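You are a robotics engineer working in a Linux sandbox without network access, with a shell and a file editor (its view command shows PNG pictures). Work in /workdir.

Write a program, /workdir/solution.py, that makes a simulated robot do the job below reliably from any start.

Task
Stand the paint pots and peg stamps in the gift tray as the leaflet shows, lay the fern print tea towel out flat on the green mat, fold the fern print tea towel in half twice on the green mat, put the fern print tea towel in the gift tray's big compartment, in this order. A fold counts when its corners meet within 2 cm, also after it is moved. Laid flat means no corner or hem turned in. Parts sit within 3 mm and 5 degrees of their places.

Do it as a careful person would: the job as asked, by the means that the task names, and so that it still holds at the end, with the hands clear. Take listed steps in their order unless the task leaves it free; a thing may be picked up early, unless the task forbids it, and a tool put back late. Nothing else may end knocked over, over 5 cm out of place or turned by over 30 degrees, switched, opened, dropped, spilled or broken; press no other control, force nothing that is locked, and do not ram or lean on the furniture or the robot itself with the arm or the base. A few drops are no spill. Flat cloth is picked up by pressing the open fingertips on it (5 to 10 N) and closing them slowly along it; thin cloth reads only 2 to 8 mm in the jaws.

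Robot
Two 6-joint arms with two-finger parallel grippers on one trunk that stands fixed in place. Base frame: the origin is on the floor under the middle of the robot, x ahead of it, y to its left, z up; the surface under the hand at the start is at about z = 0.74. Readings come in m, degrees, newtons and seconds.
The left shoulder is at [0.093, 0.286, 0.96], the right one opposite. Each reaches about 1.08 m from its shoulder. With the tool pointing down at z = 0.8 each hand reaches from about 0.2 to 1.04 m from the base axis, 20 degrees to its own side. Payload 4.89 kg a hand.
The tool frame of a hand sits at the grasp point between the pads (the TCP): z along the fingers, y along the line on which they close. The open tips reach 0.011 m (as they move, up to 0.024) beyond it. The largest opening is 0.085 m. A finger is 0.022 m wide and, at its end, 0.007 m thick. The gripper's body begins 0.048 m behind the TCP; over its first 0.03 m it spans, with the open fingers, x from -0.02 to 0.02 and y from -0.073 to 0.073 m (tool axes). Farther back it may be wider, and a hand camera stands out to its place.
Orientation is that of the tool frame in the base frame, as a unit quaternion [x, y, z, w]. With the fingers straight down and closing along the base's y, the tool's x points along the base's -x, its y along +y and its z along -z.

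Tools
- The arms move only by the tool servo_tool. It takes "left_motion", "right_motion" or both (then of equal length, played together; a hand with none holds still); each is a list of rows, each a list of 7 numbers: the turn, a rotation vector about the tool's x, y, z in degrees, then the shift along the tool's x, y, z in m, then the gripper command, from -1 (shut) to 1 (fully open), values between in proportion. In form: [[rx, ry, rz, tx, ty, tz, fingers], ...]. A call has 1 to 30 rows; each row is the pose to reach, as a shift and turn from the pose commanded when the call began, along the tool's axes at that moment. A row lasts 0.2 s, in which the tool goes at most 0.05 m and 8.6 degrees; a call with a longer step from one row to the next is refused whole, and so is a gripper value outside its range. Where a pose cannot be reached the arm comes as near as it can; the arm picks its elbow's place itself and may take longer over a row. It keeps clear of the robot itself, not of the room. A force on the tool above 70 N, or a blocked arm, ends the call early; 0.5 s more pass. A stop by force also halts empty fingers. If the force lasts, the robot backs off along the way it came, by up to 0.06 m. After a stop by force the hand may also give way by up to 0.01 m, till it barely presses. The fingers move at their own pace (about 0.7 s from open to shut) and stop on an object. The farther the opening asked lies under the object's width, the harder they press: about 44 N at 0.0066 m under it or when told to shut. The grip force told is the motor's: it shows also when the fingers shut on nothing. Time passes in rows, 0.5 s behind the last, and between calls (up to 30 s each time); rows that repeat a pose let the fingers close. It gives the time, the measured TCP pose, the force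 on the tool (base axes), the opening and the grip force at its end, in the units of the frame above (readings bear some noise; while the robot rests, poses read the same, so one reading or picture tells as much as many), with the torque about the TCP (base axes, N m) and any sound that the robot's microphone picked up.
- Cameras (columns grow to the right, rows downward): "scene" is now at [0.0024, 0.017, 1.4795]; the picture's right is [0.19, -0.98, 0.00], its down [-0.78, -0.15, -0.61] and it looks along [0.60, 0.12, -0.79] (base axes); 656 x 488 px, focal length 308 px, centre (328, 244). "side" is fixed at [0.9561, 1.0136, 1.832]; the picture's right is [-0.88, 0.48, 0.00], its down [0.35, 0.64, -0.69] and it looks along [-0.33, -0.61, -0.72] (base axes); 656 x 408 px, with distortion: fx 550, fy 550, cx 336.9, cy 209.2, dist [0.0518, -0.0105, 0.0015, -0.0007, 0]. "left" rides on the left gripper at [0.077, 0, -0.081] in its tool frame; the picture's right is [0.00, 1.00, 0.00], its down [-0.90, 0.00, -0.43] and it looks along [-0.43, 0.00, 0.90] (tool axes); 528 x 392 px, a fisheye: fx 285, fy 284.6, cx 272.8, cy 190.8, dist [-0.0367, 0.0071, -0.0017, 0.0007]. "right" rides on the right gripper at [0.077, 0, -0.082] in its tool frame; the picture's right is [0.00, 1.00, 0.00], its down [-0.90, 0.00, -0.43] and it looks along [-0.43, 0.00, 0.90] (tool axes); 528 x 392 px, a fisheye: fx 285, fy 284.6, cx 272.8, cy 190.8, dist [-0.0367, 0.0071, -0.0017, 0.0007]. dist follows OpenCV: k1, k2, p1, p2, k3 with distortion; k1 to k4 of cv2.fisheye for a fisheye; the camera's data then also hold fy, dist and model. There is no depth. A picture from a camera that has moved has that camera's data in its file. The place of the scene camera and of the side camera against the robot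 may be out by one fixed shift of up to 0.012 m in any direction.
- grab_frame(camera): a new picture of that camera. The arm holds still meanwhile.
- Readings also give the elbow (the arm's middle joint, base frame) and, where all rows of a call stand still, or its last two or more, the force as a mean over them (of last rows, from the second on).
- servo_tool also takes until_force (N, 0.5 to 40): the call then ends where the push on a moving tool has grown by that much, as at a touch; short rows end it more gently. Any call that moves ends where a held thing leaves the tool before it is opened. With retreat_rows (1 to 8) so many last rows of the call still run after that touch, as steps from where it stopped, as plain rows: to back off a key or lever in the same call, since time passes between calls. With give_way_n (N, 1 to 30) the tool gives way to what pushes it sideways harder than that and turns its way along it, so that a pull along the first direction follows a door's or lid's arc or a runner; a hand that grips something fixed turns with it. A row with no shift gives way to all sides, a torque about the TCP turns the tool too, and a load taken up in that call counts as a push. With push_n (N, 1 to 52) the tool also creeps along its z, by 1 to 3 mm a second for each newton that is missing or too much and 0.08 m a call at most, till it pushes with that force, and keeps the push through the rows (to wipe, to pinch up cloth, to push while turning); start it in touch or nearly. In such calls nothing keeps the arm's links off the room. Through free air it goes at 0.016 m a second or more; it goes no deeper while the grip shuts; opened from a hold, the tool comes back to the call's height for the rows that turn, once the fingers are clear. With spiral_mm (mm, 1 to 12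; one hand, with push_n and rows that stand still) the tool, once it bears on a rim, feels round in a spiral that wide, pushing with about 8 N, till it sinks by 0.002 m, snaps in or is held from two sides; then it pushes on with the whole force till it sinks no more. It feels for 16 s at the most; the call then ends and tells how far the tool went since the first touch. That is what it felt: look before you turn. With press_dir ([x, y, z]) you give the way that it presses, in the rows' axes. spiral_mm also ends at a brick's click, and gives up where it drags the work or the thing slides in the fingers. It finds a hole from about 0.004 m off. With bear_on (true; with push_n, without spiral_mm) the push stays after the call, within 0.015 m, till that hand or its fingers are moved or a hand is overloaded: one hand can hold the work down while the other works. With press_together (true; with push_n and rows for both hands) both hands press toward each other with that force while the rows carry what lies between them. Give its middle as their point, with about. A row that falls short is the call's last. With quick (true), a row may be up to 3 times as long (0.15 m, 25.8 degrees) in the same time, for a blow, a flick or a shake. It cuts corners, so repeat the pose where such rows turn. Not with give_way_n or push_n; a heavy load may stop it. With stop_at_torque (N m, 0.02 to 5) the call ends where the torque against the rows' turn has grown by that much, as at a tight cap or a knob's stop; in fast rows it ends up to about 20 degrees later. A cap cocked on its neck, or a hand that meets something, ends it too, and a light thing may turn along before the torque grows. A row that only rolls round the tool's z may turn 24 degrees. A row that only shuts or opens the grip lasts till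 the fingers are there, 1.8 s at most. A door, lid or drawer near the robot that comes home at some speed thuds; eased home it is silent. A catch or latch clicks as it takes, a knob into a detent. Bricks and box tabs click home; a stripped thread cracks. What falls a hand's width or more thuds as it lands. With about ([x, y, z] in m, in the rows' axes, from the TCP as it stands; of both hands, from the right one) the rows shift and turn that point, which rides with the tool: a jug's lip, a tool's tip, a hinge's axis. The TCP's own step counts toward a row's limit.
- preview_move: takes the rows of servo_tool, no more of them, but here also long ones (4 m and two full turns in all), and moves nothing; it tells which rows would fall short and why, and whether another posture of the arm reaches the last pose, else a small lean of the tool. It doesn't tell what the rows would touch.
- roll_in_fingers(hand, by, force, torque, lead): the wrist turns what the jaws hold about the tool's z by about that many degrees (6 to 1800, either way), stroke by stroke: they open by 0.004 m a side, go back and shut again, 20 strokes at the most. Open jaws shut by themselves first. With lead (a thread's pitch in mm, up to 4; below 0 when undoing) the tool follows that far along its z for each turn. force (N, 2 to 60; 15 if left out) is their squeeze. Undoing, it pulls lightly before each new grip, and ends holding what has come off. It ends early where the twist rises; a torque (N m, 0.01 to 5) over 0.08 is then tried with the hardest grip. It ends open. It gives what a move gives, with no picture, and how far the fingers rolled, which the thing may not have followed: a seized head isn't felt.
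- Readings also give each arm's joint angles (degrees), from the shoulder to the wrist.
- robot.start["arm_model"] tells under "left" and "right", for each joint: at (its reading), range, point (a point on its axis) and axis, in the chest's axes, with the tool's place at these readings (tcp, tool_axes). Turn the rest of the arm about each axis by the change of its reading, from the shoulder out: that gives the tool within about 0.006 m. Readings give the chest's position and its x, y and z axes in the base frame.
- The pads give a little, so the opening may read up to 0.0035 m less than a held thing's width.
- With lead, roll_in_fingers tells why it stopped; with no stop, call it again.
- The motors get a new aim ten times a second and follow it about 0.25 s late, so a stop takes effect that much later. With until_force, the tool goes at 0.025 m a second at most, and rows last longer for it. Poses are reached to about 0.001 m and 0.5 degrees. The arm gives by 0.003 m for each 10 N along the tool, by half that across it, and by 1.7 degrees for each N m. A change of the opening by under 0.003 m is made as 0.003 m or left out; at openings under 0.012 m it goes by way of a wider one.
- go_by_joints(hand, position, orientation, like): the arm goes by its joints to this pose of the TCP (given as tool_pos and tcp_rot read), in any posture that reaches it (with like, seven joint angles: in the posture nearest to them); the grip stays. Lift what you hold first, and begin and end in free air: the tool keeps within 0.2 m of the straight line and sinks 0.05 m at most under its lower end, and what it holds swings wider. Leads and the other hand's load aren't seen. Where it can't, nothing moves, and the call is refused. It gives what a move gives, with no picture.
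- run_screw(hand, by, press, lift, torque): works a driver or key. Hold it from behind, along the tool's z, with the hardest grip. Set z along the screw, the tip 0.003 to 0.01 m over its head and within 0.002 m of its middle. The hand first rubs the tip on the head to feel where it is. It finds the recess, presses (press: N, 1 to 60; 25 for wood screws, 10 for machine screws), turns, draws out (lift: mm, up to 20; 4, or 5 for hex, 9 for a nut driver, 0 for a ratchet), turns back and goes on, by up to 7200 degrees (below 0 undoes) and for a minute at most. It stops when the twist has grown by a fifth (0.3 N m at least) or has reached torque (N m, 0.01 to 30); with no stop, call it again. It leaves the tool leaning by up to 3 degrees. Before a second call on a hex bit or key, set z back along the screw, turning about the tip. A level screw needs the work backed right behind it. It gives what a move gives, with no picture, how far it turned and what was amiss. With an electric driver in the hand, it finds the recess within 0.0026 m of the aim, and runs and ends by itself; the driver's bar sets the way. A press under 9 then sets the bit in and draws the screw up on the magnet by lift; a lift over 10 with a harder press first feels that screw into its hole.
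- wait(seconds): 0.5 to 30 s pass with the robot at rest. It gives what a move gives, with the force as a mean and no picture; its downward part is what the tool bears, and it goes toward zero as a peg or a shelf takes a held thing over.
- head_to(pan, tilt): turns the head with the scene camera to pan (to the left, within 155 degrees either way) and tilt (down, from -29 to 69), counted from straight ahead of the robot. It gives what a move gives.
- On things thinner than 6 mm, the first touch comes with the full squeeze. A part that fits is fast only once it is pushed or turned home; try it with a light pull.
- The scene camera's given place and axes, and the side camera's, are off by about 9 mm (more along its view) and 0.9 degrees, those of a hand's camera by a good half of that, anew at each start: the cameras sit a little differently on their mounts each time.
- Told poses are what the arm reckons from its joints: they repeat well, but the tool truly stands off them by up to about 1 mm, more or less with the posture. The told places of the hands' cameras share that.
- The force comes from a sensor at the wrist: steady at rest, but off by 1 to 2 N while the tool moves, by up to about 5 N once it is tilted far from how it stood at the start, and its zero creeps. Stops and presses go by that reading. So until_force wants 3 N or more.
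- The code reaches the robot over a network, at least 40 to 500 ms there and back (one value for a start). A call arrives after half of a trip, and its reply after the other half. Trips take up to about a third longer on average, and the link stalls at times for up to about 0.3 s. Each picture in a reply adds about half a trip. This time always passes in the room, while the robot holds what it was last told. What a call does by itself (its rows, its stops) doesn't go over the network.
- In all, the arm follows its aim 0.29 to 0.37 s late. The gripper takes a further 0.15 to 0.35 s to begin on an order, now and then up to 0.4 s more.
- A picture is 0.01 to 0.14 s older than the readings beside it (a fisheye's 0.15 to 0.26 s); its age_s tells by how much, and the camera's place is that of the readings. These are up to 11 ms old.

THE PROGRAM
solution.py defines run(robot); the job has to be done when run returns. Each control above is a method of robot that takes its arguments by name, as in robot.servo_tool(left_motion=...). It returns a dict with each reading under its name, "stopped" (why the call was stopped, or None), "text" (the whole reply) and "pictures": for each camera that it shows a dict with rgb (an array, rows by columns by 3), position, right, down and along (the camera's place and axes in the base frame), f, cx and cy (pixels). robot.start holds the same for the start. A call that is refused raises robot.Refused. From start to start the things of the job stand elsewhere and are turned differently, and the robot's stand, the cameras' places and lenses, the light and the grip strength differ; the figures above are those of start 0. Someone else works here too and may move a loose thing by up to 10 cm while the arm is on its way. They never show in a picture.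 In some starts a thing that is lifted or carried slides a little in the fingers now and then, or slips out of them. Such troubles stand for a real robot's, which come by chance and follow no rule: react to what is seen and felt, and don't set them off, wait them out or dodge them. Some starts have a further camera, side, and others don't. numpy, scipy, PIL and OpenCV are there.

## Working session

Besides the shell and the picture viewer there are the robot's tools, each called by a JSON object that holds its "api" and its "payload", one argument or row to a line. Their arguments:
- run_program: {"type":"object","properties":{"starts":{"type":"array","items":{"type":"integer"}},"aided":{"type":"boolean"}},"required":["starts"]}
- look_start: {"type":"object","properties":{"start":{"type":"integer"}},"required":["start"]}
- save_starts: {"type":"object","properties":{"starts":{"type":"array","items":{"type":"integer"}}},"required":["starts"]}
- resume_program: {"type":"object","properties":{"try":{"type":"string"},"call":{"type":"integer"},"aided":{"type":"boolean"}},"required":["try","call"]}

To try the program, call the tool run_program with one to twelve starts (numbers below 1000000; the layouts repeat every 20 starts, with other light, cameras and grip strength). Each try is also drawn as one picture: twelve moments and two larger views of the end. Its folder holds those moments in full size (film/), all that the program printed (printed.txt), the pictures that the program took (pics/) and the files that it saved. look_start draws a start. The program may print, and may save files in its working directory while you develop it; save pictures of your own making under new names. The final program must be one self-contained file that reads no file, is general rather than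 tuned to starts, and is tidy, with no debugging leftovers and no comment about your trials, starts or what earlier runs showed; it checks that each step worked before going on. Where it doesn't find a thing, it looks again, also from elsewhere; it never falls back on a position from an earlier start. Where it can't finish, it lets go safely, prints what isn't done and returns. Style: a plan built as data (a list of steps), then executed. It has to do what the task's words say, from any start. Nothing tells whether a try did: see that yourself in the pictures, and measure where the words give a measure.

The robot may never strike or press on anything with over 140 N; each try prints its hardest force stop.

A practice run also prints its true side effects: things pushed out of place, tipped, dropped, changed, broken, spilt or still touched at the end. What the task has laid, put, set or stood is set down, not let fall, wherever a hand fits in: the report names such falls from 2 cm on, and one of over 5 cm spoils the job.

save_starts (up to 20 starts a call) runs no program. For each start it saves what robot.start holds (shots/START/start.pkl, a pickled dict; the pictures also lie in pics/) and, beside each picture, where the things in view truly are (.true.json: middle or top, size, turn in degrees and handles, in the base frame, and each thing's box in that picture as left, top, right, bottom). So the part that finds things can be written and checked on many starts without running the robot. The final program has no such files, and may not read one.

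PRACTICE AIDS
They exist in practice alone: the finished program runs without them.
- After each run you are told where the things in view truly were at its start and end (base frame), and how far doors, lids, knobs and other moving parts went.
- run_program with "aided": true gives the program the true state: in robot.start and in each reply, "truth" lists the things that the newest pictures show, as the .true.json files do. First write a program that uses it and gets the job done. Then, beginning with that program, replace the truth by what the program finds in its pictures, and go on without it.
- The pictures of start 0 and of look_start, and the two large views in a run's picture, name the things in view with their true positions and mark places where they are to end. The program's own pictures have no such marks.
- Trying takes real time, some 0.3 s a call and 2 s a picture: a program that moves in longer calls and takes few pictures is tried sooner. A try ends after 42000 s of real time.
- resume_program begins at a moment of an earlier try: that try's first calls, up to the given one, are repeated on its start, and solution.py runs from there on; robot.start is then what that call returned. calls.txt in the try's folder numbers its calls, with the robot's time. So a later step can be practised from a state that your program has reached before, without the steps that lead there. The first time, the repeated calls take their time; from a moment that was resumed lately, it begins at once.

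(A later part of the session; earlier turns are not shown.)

```bash
cd /workdir && for s in 22 23 25 29 32 34 35 37 38; do python dev/fs.py runs/053_start$s | head -3 | cut -c1-620; done
```

```text
053_start22: te? ye pi?^ bl gr re.. bl found6 max1mm/0deg/-1z t455
   |c224 o01 .24 L3d hang |c239 o02 .39 R3b diag s421 |c264 o03 .58 L3c shor s245 |c289 o04 .74 R2d long s381 |c316 o05 .98 (435 281 428 287) L3c R3d long s346 |c345 o06 1.00 (436 286 434 288) FLAT
   L3b R4a s409 |c376 o07 .51 F[5 5] L2b R2b |c405 o08 .32 F[8 17]REJ FAILED the corners of the fold don't put |c412 o09 .32 t860
053_start23: te? ye! yellow pot didn't get t? pi^ bl! blue pot's hole isn't t? gr....x! fingers missed gree???????! fingers missed gree???? re! red stamp didn't get th?x bl. found7 max1mm/0deg/-1zx t661
   |c413 o01 .24 L4d hang |c428 o02 .40 R3b diag s414 |c453 o03 .52 L3c shor s244 |c478 o04 .79 R2d long s383 |c505 o05 .98 (434 264 426 292) L3c R3d long s346 |c534 o06 .99 (433 287 412 290) L2c R3d long s330 |c563 o07 1.00 (433 281 425 292) R3d hang |c579 o08 .52 L3b diag s487 |c604 o09 .60 R3a hang |c622 o10 .44 L6c diag s453 |c647 o11 .56 R3d hang |c665 o12 .34 L3b diag s451 |c690 o13 .53 R3c shor s204 |c715 o14 .50 L3d long s332 |c742 o15 .95 (422 264 365 245) L2d R2c long s298 hang |c768 o16 .30 L4d diag s397 |c793 o17 .74 R2b hang |c811 o18 .38 L40d |c827 o19 .38 L8d diag s379 hang |c850 o20 .34 R2b diag s
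   |c967 o25 .16 R3b hang |c983 o26 .47 L4d diag s396 |c1008 o27 .50 R3a shor s225 |c1033 o28 .64 L3b long s417 |c1060 o29 .87 (408 247 418 241) L2c hang |c1075 o30 .34 R2a diag s475 |c1101 o31 .47 L3d shor s218 |c1126 o32 .59 R2b hang |c1144 o33 .36 L4d diag s336 hang |c1167 o34 .49 R3b diag s483 |c1192 o35 .55 L2a hang |c1210 o36 .39 R2c diag s415 |c1235 o37 .51 L3d hang |c1253 o38 .33 R3b diag s478 |c1278 o39 .51 L2a hang |c1296 o40 .33 R3c diag s462 |c1321 o41 .55 L3d hang |c1339 o42 .27 R6c diag s356 hang |c1362 o43 .40 L6a diag s397 |c1387 o44 .48 R3d shor s243 |c1412 o45 .51 L3c long s364 |c1439 o46 .92 (4
053_start25: te? ye pi?^ bl gr. re bl found7 max1mm/0deg/-1z t450
   |c224 o01 .24 L4d hang |c239 o02 .44 R2b diag s426 |c264 o03 .52 L2c shor s244 |c289 o04 .80 R2d long s383 |c316 o05 .99 (434 274 429 290) L2c R3d long s346 |c345 o06 1.01 (435 286 433 288) FLAT
   L3b R3a s411 |c374 o07 .51 F[4 9] L2b R3d |c402 o08 .43 F[46 89]REJ FAILED the corners of the fold don't put |c409 o09 .43 t848
053_start29: te? ye......x! yellow pot didn't get t?^ pi^......x bl gr re bl found7 max2mm/0deg/-1z t545
   |c312 o01 .24 L9d hang |c327 o02 .33 R2b diag s390 |c352 o03 .60 L2a hang |c370 o04 .42 R2c diag s456 |c395 o05 .52 L2d hang |c413 o06 .36 R3b diag s387 hang |c436 o07 .39 L2d diag s504 |c461 o08 .55 R2c hang |c479 o09 .30 L40a |c495 o10 .29 L2a diag s493 |c521 o11 .47 R2b hang |c539 o12 .34 L3d diag s452 |c564 o13 .34 R7b hang |c582 o14 .29 L3d diag s376 hang |c605 o15 .30 R6c diag s399 |c630 o16 .33 L8a hang |c648 o17 .24 R2b diag s356 hang |c671 o18 .33 L4a diag s402 |c696 o19 .47 R3a hang |c714 o20 .35 L2c diag s451 |c739 o21 .47 R3b shor s204 |c764 o22 .68 L2a long s398 |c791 o23 .97 (425 276 424 287) L3a
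   |c852 o25 .99 (435 285 392 252) L3a R3b long s345 |c881 o26 .98 (434 285 392 251) L2a R3b long s346 |c910 o27 .98 (435 286 393 252) L3a R3b long s346 |c939 o28 .98 (433 284 392 252) L2a hang |c954 o29 .37 R4c diag s461 |c979 o30 .52 L2d hang |c997 o31 .40 R3b diag s450 |c1022 o32 .52 L2a hang |c1040 o33 .38 R2b diag s431 |c1065 o34 .47 L2b hang |c1083 o35 .42 R3d diag s399 |c1108 o36 .51 L3c hang |c1126 o37 .41 R3a diag s436 |c1151 o38 .51 L2d shor s218 |c1176 o39 .75 R2c long s395 |c1203 o40 .86 (403 283 390 197) L3d R2c long s362 |c1232 o41 .81 L2a hang |c1247 o42 .29 R8c diag s399 |c1272 o43 .33 L2d hang |c
053_start32: te??! teal pot didn't get the? ye pi bl gr re bl found7 max1mm/0deg/-1z t482
   |c222 o01 .24 L3d hang |c237 o02 .39 R3b diag s426 |c262 o03 .55 L3c shor s246 |c287 o04 .74 R2d long s382 |c314 o05 .98 (434 274 426 291) L3c R3d long s347 |c343 o06 .99 (435 288 429 283) FLAT
   L3b R8a s410 |c372 o07 .51 F[3 7] L4b R3d |c400 o08 .28 F[12 26 67 53 79 41]REJ FAILED the corners of the fold don't put |c407 o09 .28 t919
053_start34: te? ye pi bl.. gr re bl? found6 max2mm/0deg/-1zx t385
   |c219 o01 .24 L4d hang |c234 o02 .40 R2b diag s418 |c259 o03 .48 L2c shor s244 |c284 o04 .78 R3d long s379 |c311 o05 .98 (433 283 416 286) L2b hang |c326 o06 .35 R2d diag s496 |c352 o07 .39 L2c hang |c370 o08 .40 R3a diag s496 |c396 o09 .42 L2b hang |c414 o10 .35 R2d diag s460 |c439 o11 .52 L2c hang |c457 o12 .31 R7a diag s420 |c482 o13 .42 L2c hang !slip |c501 o14 .17 R2b hang |c517 o15 .52 L2d diag s481 |c542 o16 .56 R2c hang |c560 o17 .51 L2a diag s446 |c585 o18 .56 R2d shor s266 |c610 o19 .74 L2c long s380 |c637 o20 .96 (410 263 426 275) L2c R3d long s344 |c666 o21 .99 (409 269 427 283) L2c R3d long s344 |
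   |c763 o25 .17 R4a hang |c779 o26 .42 L3d diag s383 hang |c802 o27 .40 R2b diag s439 |c827 o28 .50 L2c shor s191 |c852 o29 .71 R2a hang |c870 o30 .45 L4c diag s467 |c895 o31 .52 R8b shor s188 |c920 o32 .74 L2a long s380 |c947 o33 .95 (414 272 399 257) L3a hang |c962 o34 .41 R2c diag s474 |c987 o35 .48 L2d hang |c1005 o36 .42 R3b diag s482 |c1030 o37 .55 L2c shor s243 |c1055 o38 .73 R3d long s379 |c1082 o39 .96 (429 273 426 288) L3c R3d long s344 |c1111 o40 .98 (431 286 430 285) FLAT
053_start35: te? ye pi^ bl gr re bl found7 max1mm/0deg/-1z t407
   |c209 o01 .24 L3d hang |c224 o02 .37 R2b diag s422 |c249 o03 .57 L3c shor s237 |c274 o04 .83 R2d long s401 |c301 o05 .99 (433 276 425 289) L3c R3d long s347 |c330 o06 .99 (435 289 433 274) FLAT
   L2b R3d s411 |c359 o07 .52 F[8 6] L3b R2b |c387 o08 .32 F[18 3]REJ FAILED the corners of the fold don't put |c394 o09 .32 t785
053_start37: te?! teal pot didn't get the? ye! yellow pot didn't get t?^...x! fingers missed yell?! fingers missed yell?! fingers missed yell?! fingers missed yell?! fingers missed yell?! fingers missed yell?! fingers missed yell?! fingers missed yell?! fingers missed yell?! fingers missed yell??! fingers missed yell??! fingers missed yell?! fingers missed yell? FAILED the yellow pot isn't in its h put ye! fingers missed yell??! fingers missed yell?! fingers missed yell?! fingers missed yell?! fingers missed yell?! fingers missed yell?! fingers missed yell??! fingers missed yell?! fingers missed yell????! fingers
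   |c1148 o01 .31 R4c hang |c1164 o02 .38 L3d diag s286 hang |c1187 o03 .40 R3b diag s458 |c1212 o04 .67 L3c shor s245 |c1237 o05 .77 R4d long s383 |c1264 o06 .98 (433 275 412 272) L3c R2d long s335 |c1293 o07 1.00 (433 286 429 289) FLAT
   L3b R3a s413 |c1324 o08 .51 F[8 3] L3b R2b |c1353 o09 .27 F[12 7 21 31 26 27]REJ FAILED the corners of the fold don't put |c1360 o10 .27 t2192
053_start38: te? ye..... pi^. bl..... gr re bl found7 max2mm/0deg/-1z t512
   |c247 o01 .25 L2d hang |c262 o02 .44 R2b diag s495 |c287 o03 .57 L3c shor s242 |c312 o04 .82 R2d long s382 |c339 o05 .99 (434 272 429 294) L2c R3d long s345 |c368 o06 1.00 (434 289 430 295) FLAT
   L2b R3a s406 |c397 o07 .52 F[4 3] L4b R4b |c425 o08 .28 F[39 30 3 11 38 32]REJ FAILED the corners of the fold don't put |c432 o09 .28 t942
```

```bash
cd /workdir && for d in runs/053_*; do grep -E "FOLD|STOWED|flat\? True" $d/log.txt | sed -E 's/\[ *([0-9]+)\.[0-9] (c[0-9]+)\] +/\1 \2 /' | awk -v d=${d#runs/053_start} '{print d, $0}' | grep -v flat | cut -c1-150; done | tr -s ' '
```

```text
22 785 c376 FOLD ab 435 cd 436 bc 5 da 5 ac 440 bd 431 [149.2 149.5 440.5 443.6] [4.5 1.5 2. 6.8] True
22 850 c405 FOLD ab 8 cd 17 bc 203 da 195 ac 211 bd 188 [195.3 199.6 216.8 219.8] [ 5.2 8.3 17.3 36.9] False
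22 1563 c743 FOLD ab 428 cd 435 bc 21 da 14 ac 439 bd 424 [133.5 135.4 441.2 442.1] [6.3 1.8 2.7 8. ] False
23 3956 c2112 FOLD ab 410 cd 429 bc 39 da 11 ac 436 bd 403 [137.7 152.8 426.3 440.7] [8.1 2.6 8.9 4.7] False
23 7514 c3930 FOLD ab 435 cd 411 bc 9 da 34 ac 437 bd 409 [132.1 150.8 428. 441.5] [7.2 4.5 1.2 6.4] False
25 775 c374 FOLD ab 434 cd 435 bc 4 da 9 ac 438 bd 431 [149.3 151. 439.2 440.4] [5.4 2.1 1.9 7.8] True
25 837 c402 FOLD ab 46 cd 158 bc 89 da 276 ac 134 bd 234 [210. 250.7 251.8 272.5] [ 5. 49.6 6. 66.4] False
25 1732 c815 FOLD ab 432 cd 428 bc 5 da 10 ac 432 bd 428 [148.1 150.9 434.8 439.3] [4.4 2.4 2.9 9. ] True
25 1795 c843 FOLD ab 27 cd 43 bc 81 da 62 ac 105 bd 40 [160.4 185.7 219.1 224.6] [23.7 18.6 12.3 4.3] False
25 2072 c978 FOLD ab 419 cd 433 bc 31 da 33 ac 450 bd 402 [147.5 150.7 444.8 446.2] [9.8 7.4 5.5 7.3] True
25 2131 c1006 FOLD ab 45 cd 30 bc 30 da 3 ac 33 bd 42 [152.7 180. 194.9 233.2] [ 9.9 9. 11.9 1.6] False
25 2510 c1184 FOLD ab 431 cd 431 bc 30 da 37 ac 452 bd 410 [146.7 149.6 444.9 446.6] [10.5 7.6 5.6 9.4] True
25 2573 c1212 FOLD ab 40 cd 14 bc 27 da 12 ac 25 bd 31 [147.1 170.5 207.2 218.3] [ 6.1 10.2 4. 9.3] False
25 5792 c2708 FOLD ab 433 cd 428 bc 15 da 6 ac 434 bd 428 [137.5 142.6 434.6 437.6] [12.9 1.2 3.2 5.3] False
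25 7922 c3717 FOLD ab 433 cd 416 bc 6 da 27 ac 438 bd 412 [137.6 149.3 439. 441.7] [10.2 4.2 3.3 5.9] False
25 9938 c4643 FOLD ab 421 cd 428 bc 31 da 38 ac 451 bd 397 [146.7 151.3 443.4 445.3] [11.3 7.6 4.1 7.3] True
25 9998 c4671 FOLD ab 34 cd 13 bc 28 da 5 ac 17 bd 30 [145.8 167. 217.8 223.1] [8.3 7.2 9. 4.1] True
25 10050 c4691 STOWED True ab 40 cd 6 bc 34 da 9 ac 10 bd 34 (array([-111.6, -81.8]), array([116.9, 69.7])) top 0.77
29 8454 c4302 FOLD ab 430 cd 420 bc 11 da 7 ac 425 bd 424 [138.8 153.8 429.4 436.1] [11.6 2.2 6.5 11.1] True
29 8510 c4331 FOLD ab 12 cd 14 bc 41 da 31 ac 43 bd 28 [149.6 160.2 218.8 227.5] [ 8.1 15.4 5.7 1.9] True
29 8557 c4354 STOWED True ab 12 cd 11 bc 41 da 27 ac 38 bd 31 (array([-115.3, -91. ]), array([117.9, 70.4])) top 0.773
31 765 c415 FOLD ab 434 cd 436 bc 9 da 9 ac 441 bd 429 [148.5 150.8 441.1 445.6] [5.1 2. 3. 9.5] True
31 822 c444 FOLD ab 27 cd 77 bc 178 da 258 ac 204 bd 233 [205.5 207.4 213.2 251.3] [ 2.3 6.8 15. 55.8] False
31 1218 c661 FOLD ab 435 cd 425 bc 2 da 15 ac 437 bd 423 [135.2 136.4 437.7 439.9] [8.3 0.5 0.8 4.9] False
31 4134 c2169 FOLD ab 437 cd 412 bc 29 da 13 ac 422 bd 427 [148.2 149.4 439.2 441.9] [ 7.3 3.4 3.6 10.8] True
31 4188 c2198 FOLD ab 9 cd 16 bc 3 da 12 ac 8 bd 18 [147.7 160.7 218.1 222.3] [6.1 6.1 5.4 2.3] True
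31 4238 c2221 STOWED True ab 8 cd 17 bc 6 da 12 ac 14 bd 14 (array([-112. , -91.7]), array([111.8, 67.8])) top 0.762
32 840 c372 FOLD ab 434 cd 434 bc 3 da 7 ac 436 bd 431 [147.3 149.8 437.1 440.3] [4.2 0.6 2.3 8.4] True
32 908 c400 FOLD ab 12 cd 26 bc 67 da 53 ac 79 bd 41 [155.6 158.9 218.4 238. ] [15.2 12.7 16.7 2.4] False
32 1261 c557 FOLD ab 437 cd 430 bc 13 da 9 ac 437 bd 430 [143. 146.3 435.3 437.2] [ 9.4 4.6 3. 11.7] True
32 1327 c585 FOLD ab 39 cd 8 bc 93 da 122 ac 129 bd 85 [164.4 177.1 224.6 264.1] [ 9. 37.9 15.8 9.8] False
32 1726 c763 FOLD ab 434 cd 429 bc 12 da 11 ac 435 bd 427 [143.8 149.4 430.7 435.2] [9.8 6.2 4.1 8.7] True
32 1793 c791 FOLD ab 22 cd 20 bc 62 da 23 ac 42 bd 42 [153.8 160.2 221.6 228.6] [13.1 16.7 9.1 6.9] True
32 1839 c811 STOWED False ab 234 cd 19 bc 207 da 75 ac 76 bd 189 (array([-105.4, -156.2]), array([175.8, 118.8])) top 0.787
32 3041 c1345 FOLD ab 434 cd 423 bc 14 da 6 ac 429 bd 429 [134.6 135.5 431.9 436.7] [ 5.2 7.3 0.4 10.4] False
32 5272 c2315 FOLD ab 432 cd 421 bc 10 da 15 ac 434 bd 419 [137.4 141.7 434.6 435.8] [ 7.7 0.8 8.7 14.4] False
32 6270 c2753 FOLD ab 426 cd 419 bc 18 da 23 ac 438 bd 408 [135. 143.1 436.6 436.6] [7.6 4.5 0.5 8.1] False
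32 7186 c3167 FOLD ab 417 cd 431 bc 17 da 15 ac 433 bd 415 [148.6 149.7 433.2 438. ] [8.8 1.1 2.7 4.4] True
32 7252 c3195 FOLD ab 31 cd 2 bc 24 da 13 ac 14 bd 25 [146.2 152.1 216. 221.5] [7.5 3.2 5. 8.2] True
32 7298 c3215 STOWED True ab 28 cd 9 bc 25 da 16 ac 17 bd 20 (array([-108.7, -83.4]), array([113.5, 70.9])) top 0.765
34 2221 c1142 FOLD ab 432 cd 433 bc 10 da 7 ac 439 bd 425 [148.9 150.3 441.5 442.3] [ 4.1 3.6 2.9 11.5] True
34 2279 c1170 FOLD ab 39 cd 72 bc 170 da 144 ac 209 bd 106 [199.5 210.2 223.2 230. ] [30.3 1.4 18.3 41.2] False
34 2791 c1432 FOLD ab 428 cd 434 bc 15 da 8 ac 440 bd 423 [144.5 150.5 437.4 442.3] [ 7.5 3.2 1.2 11.3] True
34 2850 c1460 FOLD ab 13 cd 15 bc 29 da 54 ac 42 bd 41 [148. 168.7 216. 232.4] [ 6.9 17.4 6.3 3.7] False
34 3260 c1671 FOLD ab 430 cd 421 bc 6 da 25 ac 424 bd 427 [137.2 154.4 432. 435.4] [5. 5.3 2.5 6.9] False
34 3664 c1880 FOLD ab 433 cd 430 bc 18 da 5 ac 435 bd 428 [134. 151. 433.5 442. ] [7.3 3.6 3. 5.8] False
34 4565 c2349 FOLD ab 423 cd 435 bc 17 da 6 ac 434 bd 424 [133.1 145.8 437.7 442.5] [8.7 1.7 3. 6.8] False
34 4872 c2513 FOLD ab 427 cd 430 bc 13 da 15 ac 440 bd 417 [133.4 153.2 434. 447.3] [9.7 6. 5.9 6.4] False
34 6300 c3253 FOLD ab 400 cd 433 bc 38 da 12 ac 434 bd 399 [138.1 151.6 426.6 443.6] [ 6.6 10.6 1.9 8.8] True
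34 6357 c3281 FOLD ab 32 cd 45 bc 24 da 14 ac 37 bd 35 [151.2 181.5 203.2 220.5] [13.9 8.1 8.2 2.2] False
35 717 c359 FOLD ab 432 cd 434 bc 8 da 6 ac 440 bd 427 [149.9 151.3 439.4 442.4] [4.7 1.3 3. 7.8] True
35 775 c387 FOLD ab 18 cd 3 bc 125 da 145 ac 143 bd 127 [158.5 198.8 242.8 247.6] [16.1 21.5 16. 5.5] False
35 1235 c620 FOLD ab 434 cd 429 bc 13 da 8 ac 434 bd 429 [149.6 151.6 438.4 439.9] [5. 1.3 2.9 9. ] True
35 1290 c648 FOLD ab 31 cd 43 bc 13 da 9 ac 40 bd 32 [152.9 185.7 200.5 229.9] [10.8 11.8 12.7 0.5] False
35 5492 c2760 FOLD ab 408 cd 426 bc 23 da 4 ac 429 bd 404 [135.1 151.7 427.3 444.6] [9. 2.9 7. 8.6] False
35 6133 c3088 FOLD ab 410 cd 430 bc 40 da 17 ac 446 bd 394 [143.7 146.7 441.1 444.4] [ 8.2 1.6 11. 15.9] True
35 6191 c3116 FOLD ab 24 cd 28 bc 71 da 32 ac 51 bd 52 [163.9 164.1 227.5 242. ] [12. 28.3 15.6 2.5] False
35 8013 c4033 FOLD ab 408 cd 430 bc 38 da 14 ac 443 bd 395 [142.6 150.8 432.5 437.8] [ 9.6 0.8 7.8 11.4] True
35 8073 c4061 FOLD ab 33 cd 8 bc 65 da 76 ac 70 bd 68 [158.3 158.9 220.1 235.9] [16.1 14.7 15.3 1.3] False
35 8463 c4265 FOLD ab 426 cd 428 bc 16 da 26 ac 423 bd 431 [147.4 151.9 435.4 440.9] [9. 3.7 3.5 5. ] True
35 8521 c4293 FOLD ab 42 cd 7 bc 64 da 30 ac 27 bd 64 [151. 154.4 220.2 233.3] [10.9 17.3 6.1 11. ] False
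35 8947 c4512 FOLD ab 415 cd 433 bc 29 da 17 ac 445 bd 404 [135.4 153.4 435.9 446.3] [11.8 5.2 3.3 10.9] False
37 2127 c1324 FOLD ab 431 cd 434 bc 8 da 3 ac 436 bd 430 [148.5 151.7 439.4 439.5] [4.5 2.4 2.2 8. ] True
37 2182 c1353 FOLD ab 12 cd 7 bc 21 da 31 ac 26 bd 27 [151.2 155. 217.4 231.6] [ 7.6 15.1 7.1 2.7] False
37 3712 c2104 FOLD ab 420 cd 431 bc 24 da 8 ac 437 bd 415 [149.7 150.8 440. 441.5] [5.7 1. 2.8 5.7] True
37 3772 c2133 FOLD ab 92 cd 36 bc 183 da 64 ac 99 bd 148 [155.2 211.5 223.5 249.5] [ 8. 10.9 10.9 1.8] False
37 6704 c3590 FOLD ab 429 cd 414 bc 11 da 33 ac 431 bd 412 [136.2 154.8 421.5 446.8] [ 6.6 4.3 10. 4.9] False
37 7360 c3921 FOLD ab 429 cd 415 bc 26 da 33 ac 447 bd 396 [144.6 148.7 432.2 450.1] [14.7 6.8 8.8 11.4] False
37 7884 c4191 FOLD ab 424 cd 435 bc 26 da 28 ac 447 bd 412 [138. 154.7 432.8 450.1] [ 5.2 11. 10. 12.5] False
38 869 c397 FOLD ab 432 cd 436 bc 4 da 3 ac 434 bd 434 [149.7 152.5 438.7 438.7] [4.5 2. 1.2 8.7] True
38 931 c425 FOLD ab 39 cd 30 bc 3 da 11 ac 38 bd 32 [151.1 187.4 200.9 227.7] [ 8.7 11.1 9.5 1.2] False
38 2399 c1061 FOLD ab 433 cd 412 bc 11 da 28 ac 438 bd 407 [135.6 152.9 438.6 440.1] [7.7 3.5 4.9 8.2] False
38 3060 c1356 FOLD ab 436 cd 416 bc 7 da 34 ac 429 bd 422 [142.9 152.9 434.2 436.6] [ 4.7 2.3 12.1 5.8] True
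38 3125 c1384 FOLD ab 40 cd 59 bc 198 da 111 ac 166 bd 140 [193. 198.6 208.8 235.3] [20.4 1.2 18.6 35.3] False
39 4149 c2099 FOLD ab 417 cd 430 bc 33 da 21 ac 447 bd 400 [139. 148.3 435.2 445.4] [10.8 5.6 1.6 14. ] True
39 4206 c2128 FOLD ab 29 cd 10 bc 18 da 11 ac 15 bd 20 [149. 152.1 217. 226.6] [4.8 7.1 5.5 4.1] True
39 4268 c2161 STOWED True ab 17 cd 9 bc 15 da 11 ac 19 bd 15 (array([-107.3, -70.1]), array([122.7, 82.3])) top 0.778
```

```bash
cd /workdir; ls; wc -l src/* exp/*.py | tail -50; cat build.sh; cat exp/full.py
```

```text
__pycache__
build.sh
dev
exp
pics
runs
shots
solution.py
src
start0
    88 src/a_head.py
    72 src/b_camera.py
    85 src/base0.py
   147 src/c_rig.py
   151 src/d_mat.py
   211 src/e_parts.py
    89 src/f_tray.py
    89 src/g_bench.py
   386 src/h_pack.py
   176 src/i_towel.py
   311 src/j_cloth.py
   168 src/k_spread.py
   119 src/l_fold.py
    45 src/m_plan.py
    56 src/z_dev.py
    99 src/z_dev2.py
    39 exp/_r.py
     5 exp/dbg.py
    15 exp/e1.py
    25 exp/e2.py
    19 exp/e3.py
     8 exp/e4.py
    24 exp/e5.py
    44 exp/full.py
     9 exp/parts1.py
    37 exp/r1.py
    17 exp/r10.py
    24 exp/r11.py
    43 exp/r12.py
    29 exp/r13.py
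   131 exp/r14.py
    23 exp/r15.py
    20 exp/r2.py
    28 exp/r3.py
    40 exp/r4.py
    20 exp/r5.py
    13 exp/r6.py
    37 exp/r7.py
    21 exp/r8.py
     6 exp/r9.py
    13 exp/res.py
    44 exp/survey.py
    17 exp/t1.py
    23 exp/t2.py
     6 exp/t3.py
    13 exp/t4.py
    29 exp/t5.py
  3114 total
#!/bin/bash
# usage: build.sh exp/file.py  (dev build)
cd /workdir; cat src/[a-x]_*.py src/z_dev.py src/z_dev2.py $1 > solution.py; python -m py_compile solution.py && wc -l solution.py
trace(Packer, 'search', 'hover', 'pass_on', 'turn_over', 'insert', 'sight_hole', 'is_seated', 'seating', 'review')
trace(Spreader, 'hang', 'lay_by_diagonal', 'lay_by_short_hem', 'lay_by_long_hem')
_flat = Spreader.is_flat
def _spy_flat(self, o):
    r = _flat(self, o)
    if o.area > 0.85 * LONG * SHORT: log('   flat?', r, o.sides() * 1000, o.gaps() * 1000)
    return r
Spreader.is_flat = _spy_flat
_torque = Rig.torque
def _spy_torque(self, hand, lever):
    r = _torque(self, hand, lever); log('   torque', r * 1000, self.reading[hand + '_wrist_force'], self.pose(hand)[0] * 1000); return r
Rig.torque = _spy_torque
_found = Packer.find_packed
def _spy_found(self):
    r = _found(self); t = TRUTH.get('gift tray'); tray = self.bench.tray
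    log('FOUND', len(r), [round(distance(s, tray.hole(n)) * 1000, 1) for n, s in r.items()], ((tray.centre - t['centre'][:2]) * 1000, round(wrap(tray.yaw - t['yaw']), 1)) if t else '')
    if t: log('PARTS', [(round(distance(true_of(n)['centre'][:2], Tray(t['centre'][:2], t['yaw']).hole(n)) * 1000), true_of(n)['tilt'], round(true_of(n)['foot_top_z'][0] * 1000 - 746)) for n in HOLES])
    return r
Packer.find_packed = _spy_found
_settle = Folder.settle
def _spy_settle(self, is_neat):
    try: _settle(self, is_neat)
    finally: o = self.cloth.outline; log('FOLD', fold_truth(), o.sides() * 1000, o.gaps() * 1000, is_neat(o))
Folder.settle = _spy_settle
_scoop = Cloth.scoop
def _spy_scoop(self, hand, *a):
    try: _scoop(self, hand, *a)
    finally: log('SCOOP', self.rig.width(hand), 'tilt %.0f' % np.degrees(np.arccos(min(1, -self.rig.aim[hand][1][2, 2]))))
Cloth.scoop = _spy_scoop
_stowed = is_stowed
def is_stowed(points):
    r = _stowed(points)
    log('STOWED', r, fold_truth(), len(points) and ((points - COMPARTMENT).min(0) * 1000, (points - COMPARTMENT).max(0) * 1000), 'top', TRUTH.get('fern print tea towel', {}).get('top_z')); return r
_make_plan = make_plan
def make_plan(bench, cloth):
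    def logged(step):
        def action():
            log('STEP', step.what)
            try: step.action()
            except Trouble as e: log('FAILED', e); raise
        return step._replace(action=action)
    return [logged(s) for s in _make_plan(bench, cloth)]
_run = run
run = guarded(lambda robot: _run(Spy(robot)))
```

```bash
cd /workdir; cat src/j_cloth.py
```

```text
# ---------------------------------------------------------------- handling cloth

SPAN = 0.04  # the opening from which the fingers gather cloth
PRESS = 9.0  # newtons, with which they bear on it
INSET = 0.011  # from a hem to the middle of the fingertips
SCOOP = 0.014  # how far a finger slides under an edge
BRINK = 0.006  # from a corner to the inner face of the finger that is set on it
CAMERA = np.array([0.077, 0.0, -0.081])  # in the tool's frame
EMPTY = 0.0015  # shut fingers that read less hold no cloth
MARGIN = 0.03  # from the mat to the table's front edge
UPRIGHT = np.zeros(2)


class Grip:
    """A pinch: the fingers meet at spot, both moving or only the one that goes along."""

    def __init__(self, spot, along, inward, centred=False, yaw=0.0, span=SPAN, pitch=0.0):
        self.spot, self.along, self.inward = np.array(spot), unit(along), unit(inward)
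        self.centred, self.yaw, self.span, self.pitch = centred, yaw, span, pitch
        self.bulk = 0.0  # the way in which the towel leaves the fingers, counted from their yaw

    @classmethod
    def at_corner(cls, tip, along, inward):
        return cls(tip + (SPAN + BRINK) * along + INSET * inward, along, inward)

    @property
    def start(self):
        """Where the middle between the open fingers is."""
        return self.spot - self.along * self.span / 2 * (not self.centred)


class Cloth:
    """Looks at the towel, pinches it, lifts it and lays it down."""

    def __init__(self, bench):
        self.bench, self.rig = bench, bench.rig
        self.held = {}  # the grip of each hand that holds the towel
        self.outward = {}
        self.outline = None

    def look(self):
        """The towel's outline, from three places above the mat."""
        rig, mat, pictures = self.rig, self.bench.mat, []
        hand = "right" if "left" in self.held else "left"
        if not self.held:
            self.bench.park(OTHER[hand])
        rig.rise(hand, CRUISE)
        for ahead, aside in ((0.04, 0.18), (-0.18, 0.1), (0.0, -0.02 if self.held else -0.06)):
            for back in np.arange(0, 0.2, 0.02):
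                axes = tool(0, np.degrees(np.arctan2(back - ahead, 0.4)) - 12)
                place = at(mat.point([ahead - back, SIDE[hand] * aside]), TABLE + 0.4) - axes @ CAMERA
                if rig.room(hand, place, axes) > 6:
                    break
            rig.go(hand, (place, axes, WIDE), rest=1)
            pictures.append(rig.picture(hand))
        self.outline = Outline(pictures, mat)
        return self.outline

    def look_at_tray(self):
        bench = self.bench
        return towel_at_tray(bench.look("left", bench.tray.point(COMPARTMENT), 0.3), bench.tray, bench.mat)

    def find(self):
        """The towel's outline; if too little of it is on the mat, it is first fetched from in or beside the tray."""
        with contextlib.suppress(Trouble):
            if self.look().area > 0.1 * LONG * SHORT:
                return self.outline
        tray, (points, depths) = self.bench.tray, self.look_at_tray()
        local = tray.local(points)
        free = (np.abs(local - COMPARTMENT) < COMPARTMENT_HALF - 0.04).all(1) | (np.abs(local) > tray.half + 0.04).any(1)
        if (depths[free] > 0.012).any():
            grip = Grip(points[np.argmax(depths * free)], direction(tray.yaw), direction(tray.yaw + 90), centred=True)
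            axes = self.stance("left", grip)
            if axes is None or self.bench.travel("left", self.touching(grip.spot, axes, SPAN) + 0.09 * UP, axes, SPAN):
                raise Trouble("a hand doesn't get to the towel")
            grip.yaw = yaw_of(axes)
            self.gather({"left": grip})
            self.put_down()
        return self.look()

    def stance(self, hand, grip):
        """Tool axes for a pinch, as upright and as near the grip's yaw as the arm allows; None if out of reach."""
        yaw = grip.yaw + wrap(heading(grip.along) + 90 - grip.yaw, 180)
        for pitch in grip.pitch + np.array([0, 8, -8, 16, -16, 24, -24]):
            for axes in (tool(yaw, pitch), tool(wrap(yaw + 180), pitch)):
                rooms = (self.rig.room(hand, self.touching(spot, axes, 0.0) + lift * UP, axes)
                         for spot, lift in ((grip.start, 0.09), (grip.spot, 0.0)))
                if abs(yaw_of(axes)) < max(135, abs(grip.yaw) + 10) and all(room > 4 for room in rooms):
                    return axes
        return None

    def aloft(self, hand, tips, yaw, lean=UPRIGHT):
        """The pose with the fingertips at a place, leaning as told or as nearly so as the arm allows."""
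        choices = []
        for slant in sorted(range(-36, 61, 6), key=abs):
            axes = leaning([slant, 0]) @ leaning(lean) @ tool(yaw, self.held[hand].pitch)
            place = tips - tip_reach(0.0) * axes[:, 2]
            choices.append((self.rig.room(hand, place, axes), place, axes))
            if choices[-1][0] > 12:
                break
        return max(choices, key=lambda choice: choice[0])[1:]

    def tips(self, hand):
        place, axes = self.rig.aim[hand]
        return place + tip_reach(0.0) * axes[:, 2]

    def touching(self, spot, axes, opening):
        """Where the TCP is with the fingertips on the table at a spot."""
        return at(spot, TABLE + 0.011 * abs(axes[2, 0])) - tip_reach(opening) * axes[:, 2]

    def approach(self, hand, grip, axes):
        """Brings the open fingers over a grip, and corrects the grip by a close look."""
        rig = self.rig
        if axes is None or rig.go(hand, (self.touching(grip.start, axes, SPAN) + 0.09 * UP, axes, grip.span), rest=1):
            raise Trouble("a hand doesn't get to the towel")
        shift = self.outline.shift(rig.picture(hand), grip.start, self.bench.mat)
        if shift is None:
            raise Trouble("the towel isn't where it was")
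        grip.spot, grip.yaw = grip.spot + shift, yaw_of(axes)
        grip.bulk = heading(grip.inward + grip.along * (not grip.centred)) - grip.yaw

    def pinch(self, grips):
        for hand in sorted(grips):
            self.approach(hand, grips[hand], self.stance(hand, grips[hand]))
        self.gather(grips)

    def gather(self, grips):
        """Presses the open fingertips of one hand or both on the cloth under them and closes them along it."""
        rig = self.rig
        places = {h: self.touching(grip.start, rig.aim[h][1], grip.span) for h, grip in grips.items()}
        if rig.move(**{h: (place + 0.02 * UP,) for h, place in places.items()}):
            raise Trouble("a hand doesn't get to the towel")
        rig.move(step=0.005, options={"until_force": 5}, **{h: (place + 0.003 * UP,) for h, place in places.items()})
        rig.move(rest=1, options={"push_n": PRESS}, **{h: (None,) for h in grips})
        tracks = {}
        for hand, grip in grips.items():
            poses = []
            for share in (0.25, 0.5, 0.75, 1.0):
                poses += [(None, None, grip.span * (1 - share))]
                poses += [(rig.aim[hand][0] + at(share * (grip.spot - grip.start), 0.0),)] * (not grip.centred)
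            tracks[hand] = rig.track(hand, poses + [(None,)])
            self.outward[hand] = -np.sign(grip.along @ rig.aim[hand][1][:2, 1])
        rig.play(tracks, push_n=PRESS)
        if any(rig.width(hand) < EMPTY for hand in grips):
            self.release(*grips)
            raise Trouble("the fingers didn't get hold of the towel")
        self.held.update(grips)

    def scoop(self, hand, edge, outward):
        """Slides one finger along the mat under a raised edge, and closes the other one on it."""
        rig, grip = self.rig, Grip(edge, outward, -outward, centred=True, span=0.034)
        for tilt in (40, 35, 30, 25):
            axes = leaning(-tilt * outward) @ tool(wrap(heading(outward) - 90))
            if all(rig.room(hand, self.touching(edge + 0.02 * outward, axes, 0.0) + lift * UP, axes) > 4 for lift in (0.0, 0.09)):
                break
        self.approach(hand, grip, axes)
        under = axes[:, 1] * np.sign(axes[:2, 1] @ outward)

        def jaw(out, opening):
            """The TCP's place with the lower fingertip on the table, that far outside the edge."""
            tip = at(grip.spot + out * outward, TABLE - 0.007 * under[2])
            return tip - under * opening / 2 - tip_reach(opening) * axes[:, 2]

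        start = jaw(0.012, grip.span)
        if rig.go(hand, (start + 0.012 * UP,)):
            raise Trouble("a hand doesn't get to the towel")
        rig.go(hand, (start - 0.004 * UP,), step=0.004, until_force=4)
        lift = (rig.aim[hand][0][2] - start[2] + 0.0012) * UP
        poses = [(start + lift,), (jaw(-SCOOP, grip.span) + lift,), (None,)]
        for opening in np.linspace(grip.span, 0, 5)[1:]:
            poses += [(None, None, opening), (jaw(-SCOOP, max(opening, 0.006)) + lift,)]
        stopped = rig.go(hand, *poses, step=0.006, rest=2)
        self.held[hand] = grip
        self.check(stopped)

    def check(self, stopped):
        """Makes sure that a move went through with the cloth still in the fingers."""
        if any(self.rig.width(hand) < EMPTY for hand in self.held):
            raise Trouble("the towel isn't in the fingers")
        if stopped:
            raise Trouble("a hand didn't get there with the towel")

    def release(self, *hands, opening=SPAN):
        """Opens the fingers and lifts them off."""
        rig = self.rig
        rig.move(rest=1, **{h: (None, None, opening) for h in hands})
        clear = {h: (rig.aim[h][0] - 0.07 * rig.aim[h][1][:, 2],) for h in hands}
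        if rig.move(step=0.025, **clear):
            rig.move(step=0.025, **clear)
        self.held = {h: grip for h, grip in self.held.items() if h not in hands}

    def smooth_out(self):
        """Lets go by undoing the pinch: the loose end is swept under the outer finger, which draws the ridge flat."""
        rig, tracks = self.rig, {}
        for hand in self.held:
            axes, spot = rig.aim[hand][1], self.tips(hand)[:2]
            way = self.outward[hand] * unit(axes[:2, 1])

            def pose(out, lift, opening=0.0):
                return (self.touching(spot + out * way, axes, opening) + lift * UP,)

            poses = [pose(0, 0.02), pose(-0.006, 0.011), pose(-0.012, 0.005), pose(-0.014, 0.001), pose(-0.014, 0.001), pose(0, 0.001)]
            for opening in np.linspace(0, SPAN, 5)[1:]:
                poses += [pose(opening / 2, 0.001, opening), (None, None, opening)]
            tracks[hand] = rig.track(hand, poses)
        rig.play(tracks)
        self.release(*tracks)

    def trail(self, hand):
        """Lets the towel hang from one hand, and draws it out along the mat toward that hand's side."""
        rig, mat, side, grip = self.rig, self.bench.mat, SIDE[hand], self.held[hand]
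        self.bench.park(OTHER[hand])
        yaw = wrap(-90 * side - grip.bulk)
        yaw = yaw if abs(yaw) < 120 else wrap(yaw + 180)
        ahead = min(0.0, 0.72 - mat.centre[0])
        top, *way_down = (self.aloft(hand, at(mat.point([ahead, aside * side]), TABLE + height), yaw)
                          for aside, height in ((-0.15, 0.535), (-0.12, 0.49), (0.05, 0.32), (0.25, 0.12), (0.3, 0.09)))
        halfway = self.aloft(hand, at((self.tips(hand) + top[0]) / 2, TABLE + 0.33), (yaw + grip.yaw) / 2)
        grip.yaw = yaw
        self.check(rig.go(hand, halfway, top, step=0.035, rest=4))
        self.check(rig.go(hand, *way_down, step=0.03))

    def middle(self):
        return np.mean([self.tips(h) for h in self.held], axis=0)

    def bar(self):
        """From the right hand's fingertips to the left one's."""
        return (self.tips("left") - self.tips("right"))[:2]

    def spread(self):
        return float(np.linalg.norm(self.bar()))

    def swing(self, middle, height, angle=0.0, scale=1.0, lean=UPRIGHT, step=0.03, rest=0):
        """Moves the hands that hold the cloth like the ends of a bar, which turns by an angle and grows by a scale."""
        hands, centre, goal = sorted(self.held), self.middle(), at(middle, TABLE + height)

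        def tips(hand, share):
            arm = (self.tips(hand) - centre) * [1 + share * (scale - 1), 1 + share * (scale - 1), 1 - share]
            return centre + share * (goal - centre) + turn("z", share * angle) @ arm

        first = {h: self.rig.aim[h][1] for h in hands}
        for grip in self.held.values():
            limit = max(150, abs(grip.yaw))
            grip.yaw = np.clip(grip.yaw + angle, -limit, limit)
        last = {h: self.aloft(h, tips(h, 1.0), self.held[h].yaw, lean)[1] for h in hands}
        turning = max(10 * Rotation.from_matrix(first[h].T @ between(first[h], last[h], 0.1)).magnitude() for h in hands)
        longest = max(distance(tips(h, 0.0), tips(h, 0.1)) for h in hands) * 10
        rows = int(max(longest / step, turning / 0.12)) + 1
        tracks = {h: [] for h in hands}
        for hand in hands:
            for share in np.r_[np.linspace(0, 1, rows + 1)[1:], [1.0] * rest]:
                axes = between(first[hand], last[hand], share)
                tracks[hand].append((tips(hand, share) - tip_reach(0.0) * axes[:, 2], axes, 0.0))
        self.check(self.rig.play(tracks))

    def stretch(self, longest):
        """Draws the hands apart till the cloth between them is taut, or they are that far apart."""
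        rig = self.rig
        way, slack = unit(self.tips("left") - self.tips("right")), longest - self.spread()
        if slack > 0.004 and rig.move(step=0.0025, options={"until_force": 3.5},
                                      **{h: (rig.aim[h][0] + SIDE[h] * way * slack / 2,) for h in HANDS}):
            rig.move(**{h: (rig.aim[h][0] - SIDE[h] * way * 0.002,) for h in HANDS})
        self.check(None)

    def hoist(self):
        """Hangs the towel between both hands, taut, over the middle of the mat; gives how far apart they are."""
        mat = self.bench.mat
        near = mat.point([min(0.0, 0.72 - mat.centre[0]), 0.0])
        self.swing((self.middle()[:2] + near) / 2, 0.17, scale=0.96)
        self.swing(near, LONG + 0.01, wrap(mat.yaw + 90 - heading(self.bar())), rest=2)
        self.stretch(np.hypot(LONG, SHORT) - 0.02)
        return self.spread()

    def lay_out(self, away, depth, end, floor=0.0):
        """Lays down what hangs that deep so that it trails: away from the robot (1) over the table's edge, or toward it (-1)."""
        mat = self.bench.mat
        if away > 0:
            drag = end[0] + mat.half[0] + MARGIN + 0.025 - depth
            course = (drag, -0.03), (drag + 0.03, 0.02), (0.03, 0.04)
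        else:
            drag = min(mat.half[0] - 0.025 - end[0] - depth, 0.09)
            course = (drag, -0.025), (0.01 + drag / 2, 0.015), (0.015, 0.06)
        for k, (to_drag, laid) in enumerate(course):
            spot = mat.point([end[0] - away * (depth - laid + to_drag), end[1]])
            self.swing(spot, floor + depth - laid, step=0.02 if k else 0.03, rest=0 if k else 3)
        self.swing(mat.point(end), floor + 0.022, step=0.02, rest=1)

    def free_empty_hands(self):
        for hand in [h for h in self.held if self.rig.width(h) < EMPTY]:
            self.release(hand)

    def put_down(self):
        """Lowers what the hands still hold onto the mat and lets go."""
        rig, mat = self.rig, self.bench.mat
        self.free_empty_hands()
        if len(self.held) == 1:
            hand = next(iter(self.held))
            self.bench.park(OTHER[hand])
            tips = self.tips(hand)
            spot = mat.point(np.clip(mat.local(tips), [-0.03, -0.1], [0.03, 0.1]))
            high = max(tips[2], TABLE + 0.4 * (distance(spot, tips[:2]) > 0.15))
            way = at(tips, high), at(spot, high), at(spot, TABLE + 0.04)
            rig.go(hand, *(self.aloft(hand, place, self.held[hand].yaw) for place in way), step=0.03)
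        elif self.held:
            shift = at(mat.centre - self.middle()[:2], 0.0)
            rig.move(step=0.03, **{h: (rig.aim[h][0] + shift,) for h in HANDS})
            rig.move(step=0.03, **{h: (rig.aim[h][0] + (TABLE + 0.04 - self.tips(h)[2]) * UP,) for h in HANDS})
        if self.held:
            self.release(*self.held)
```

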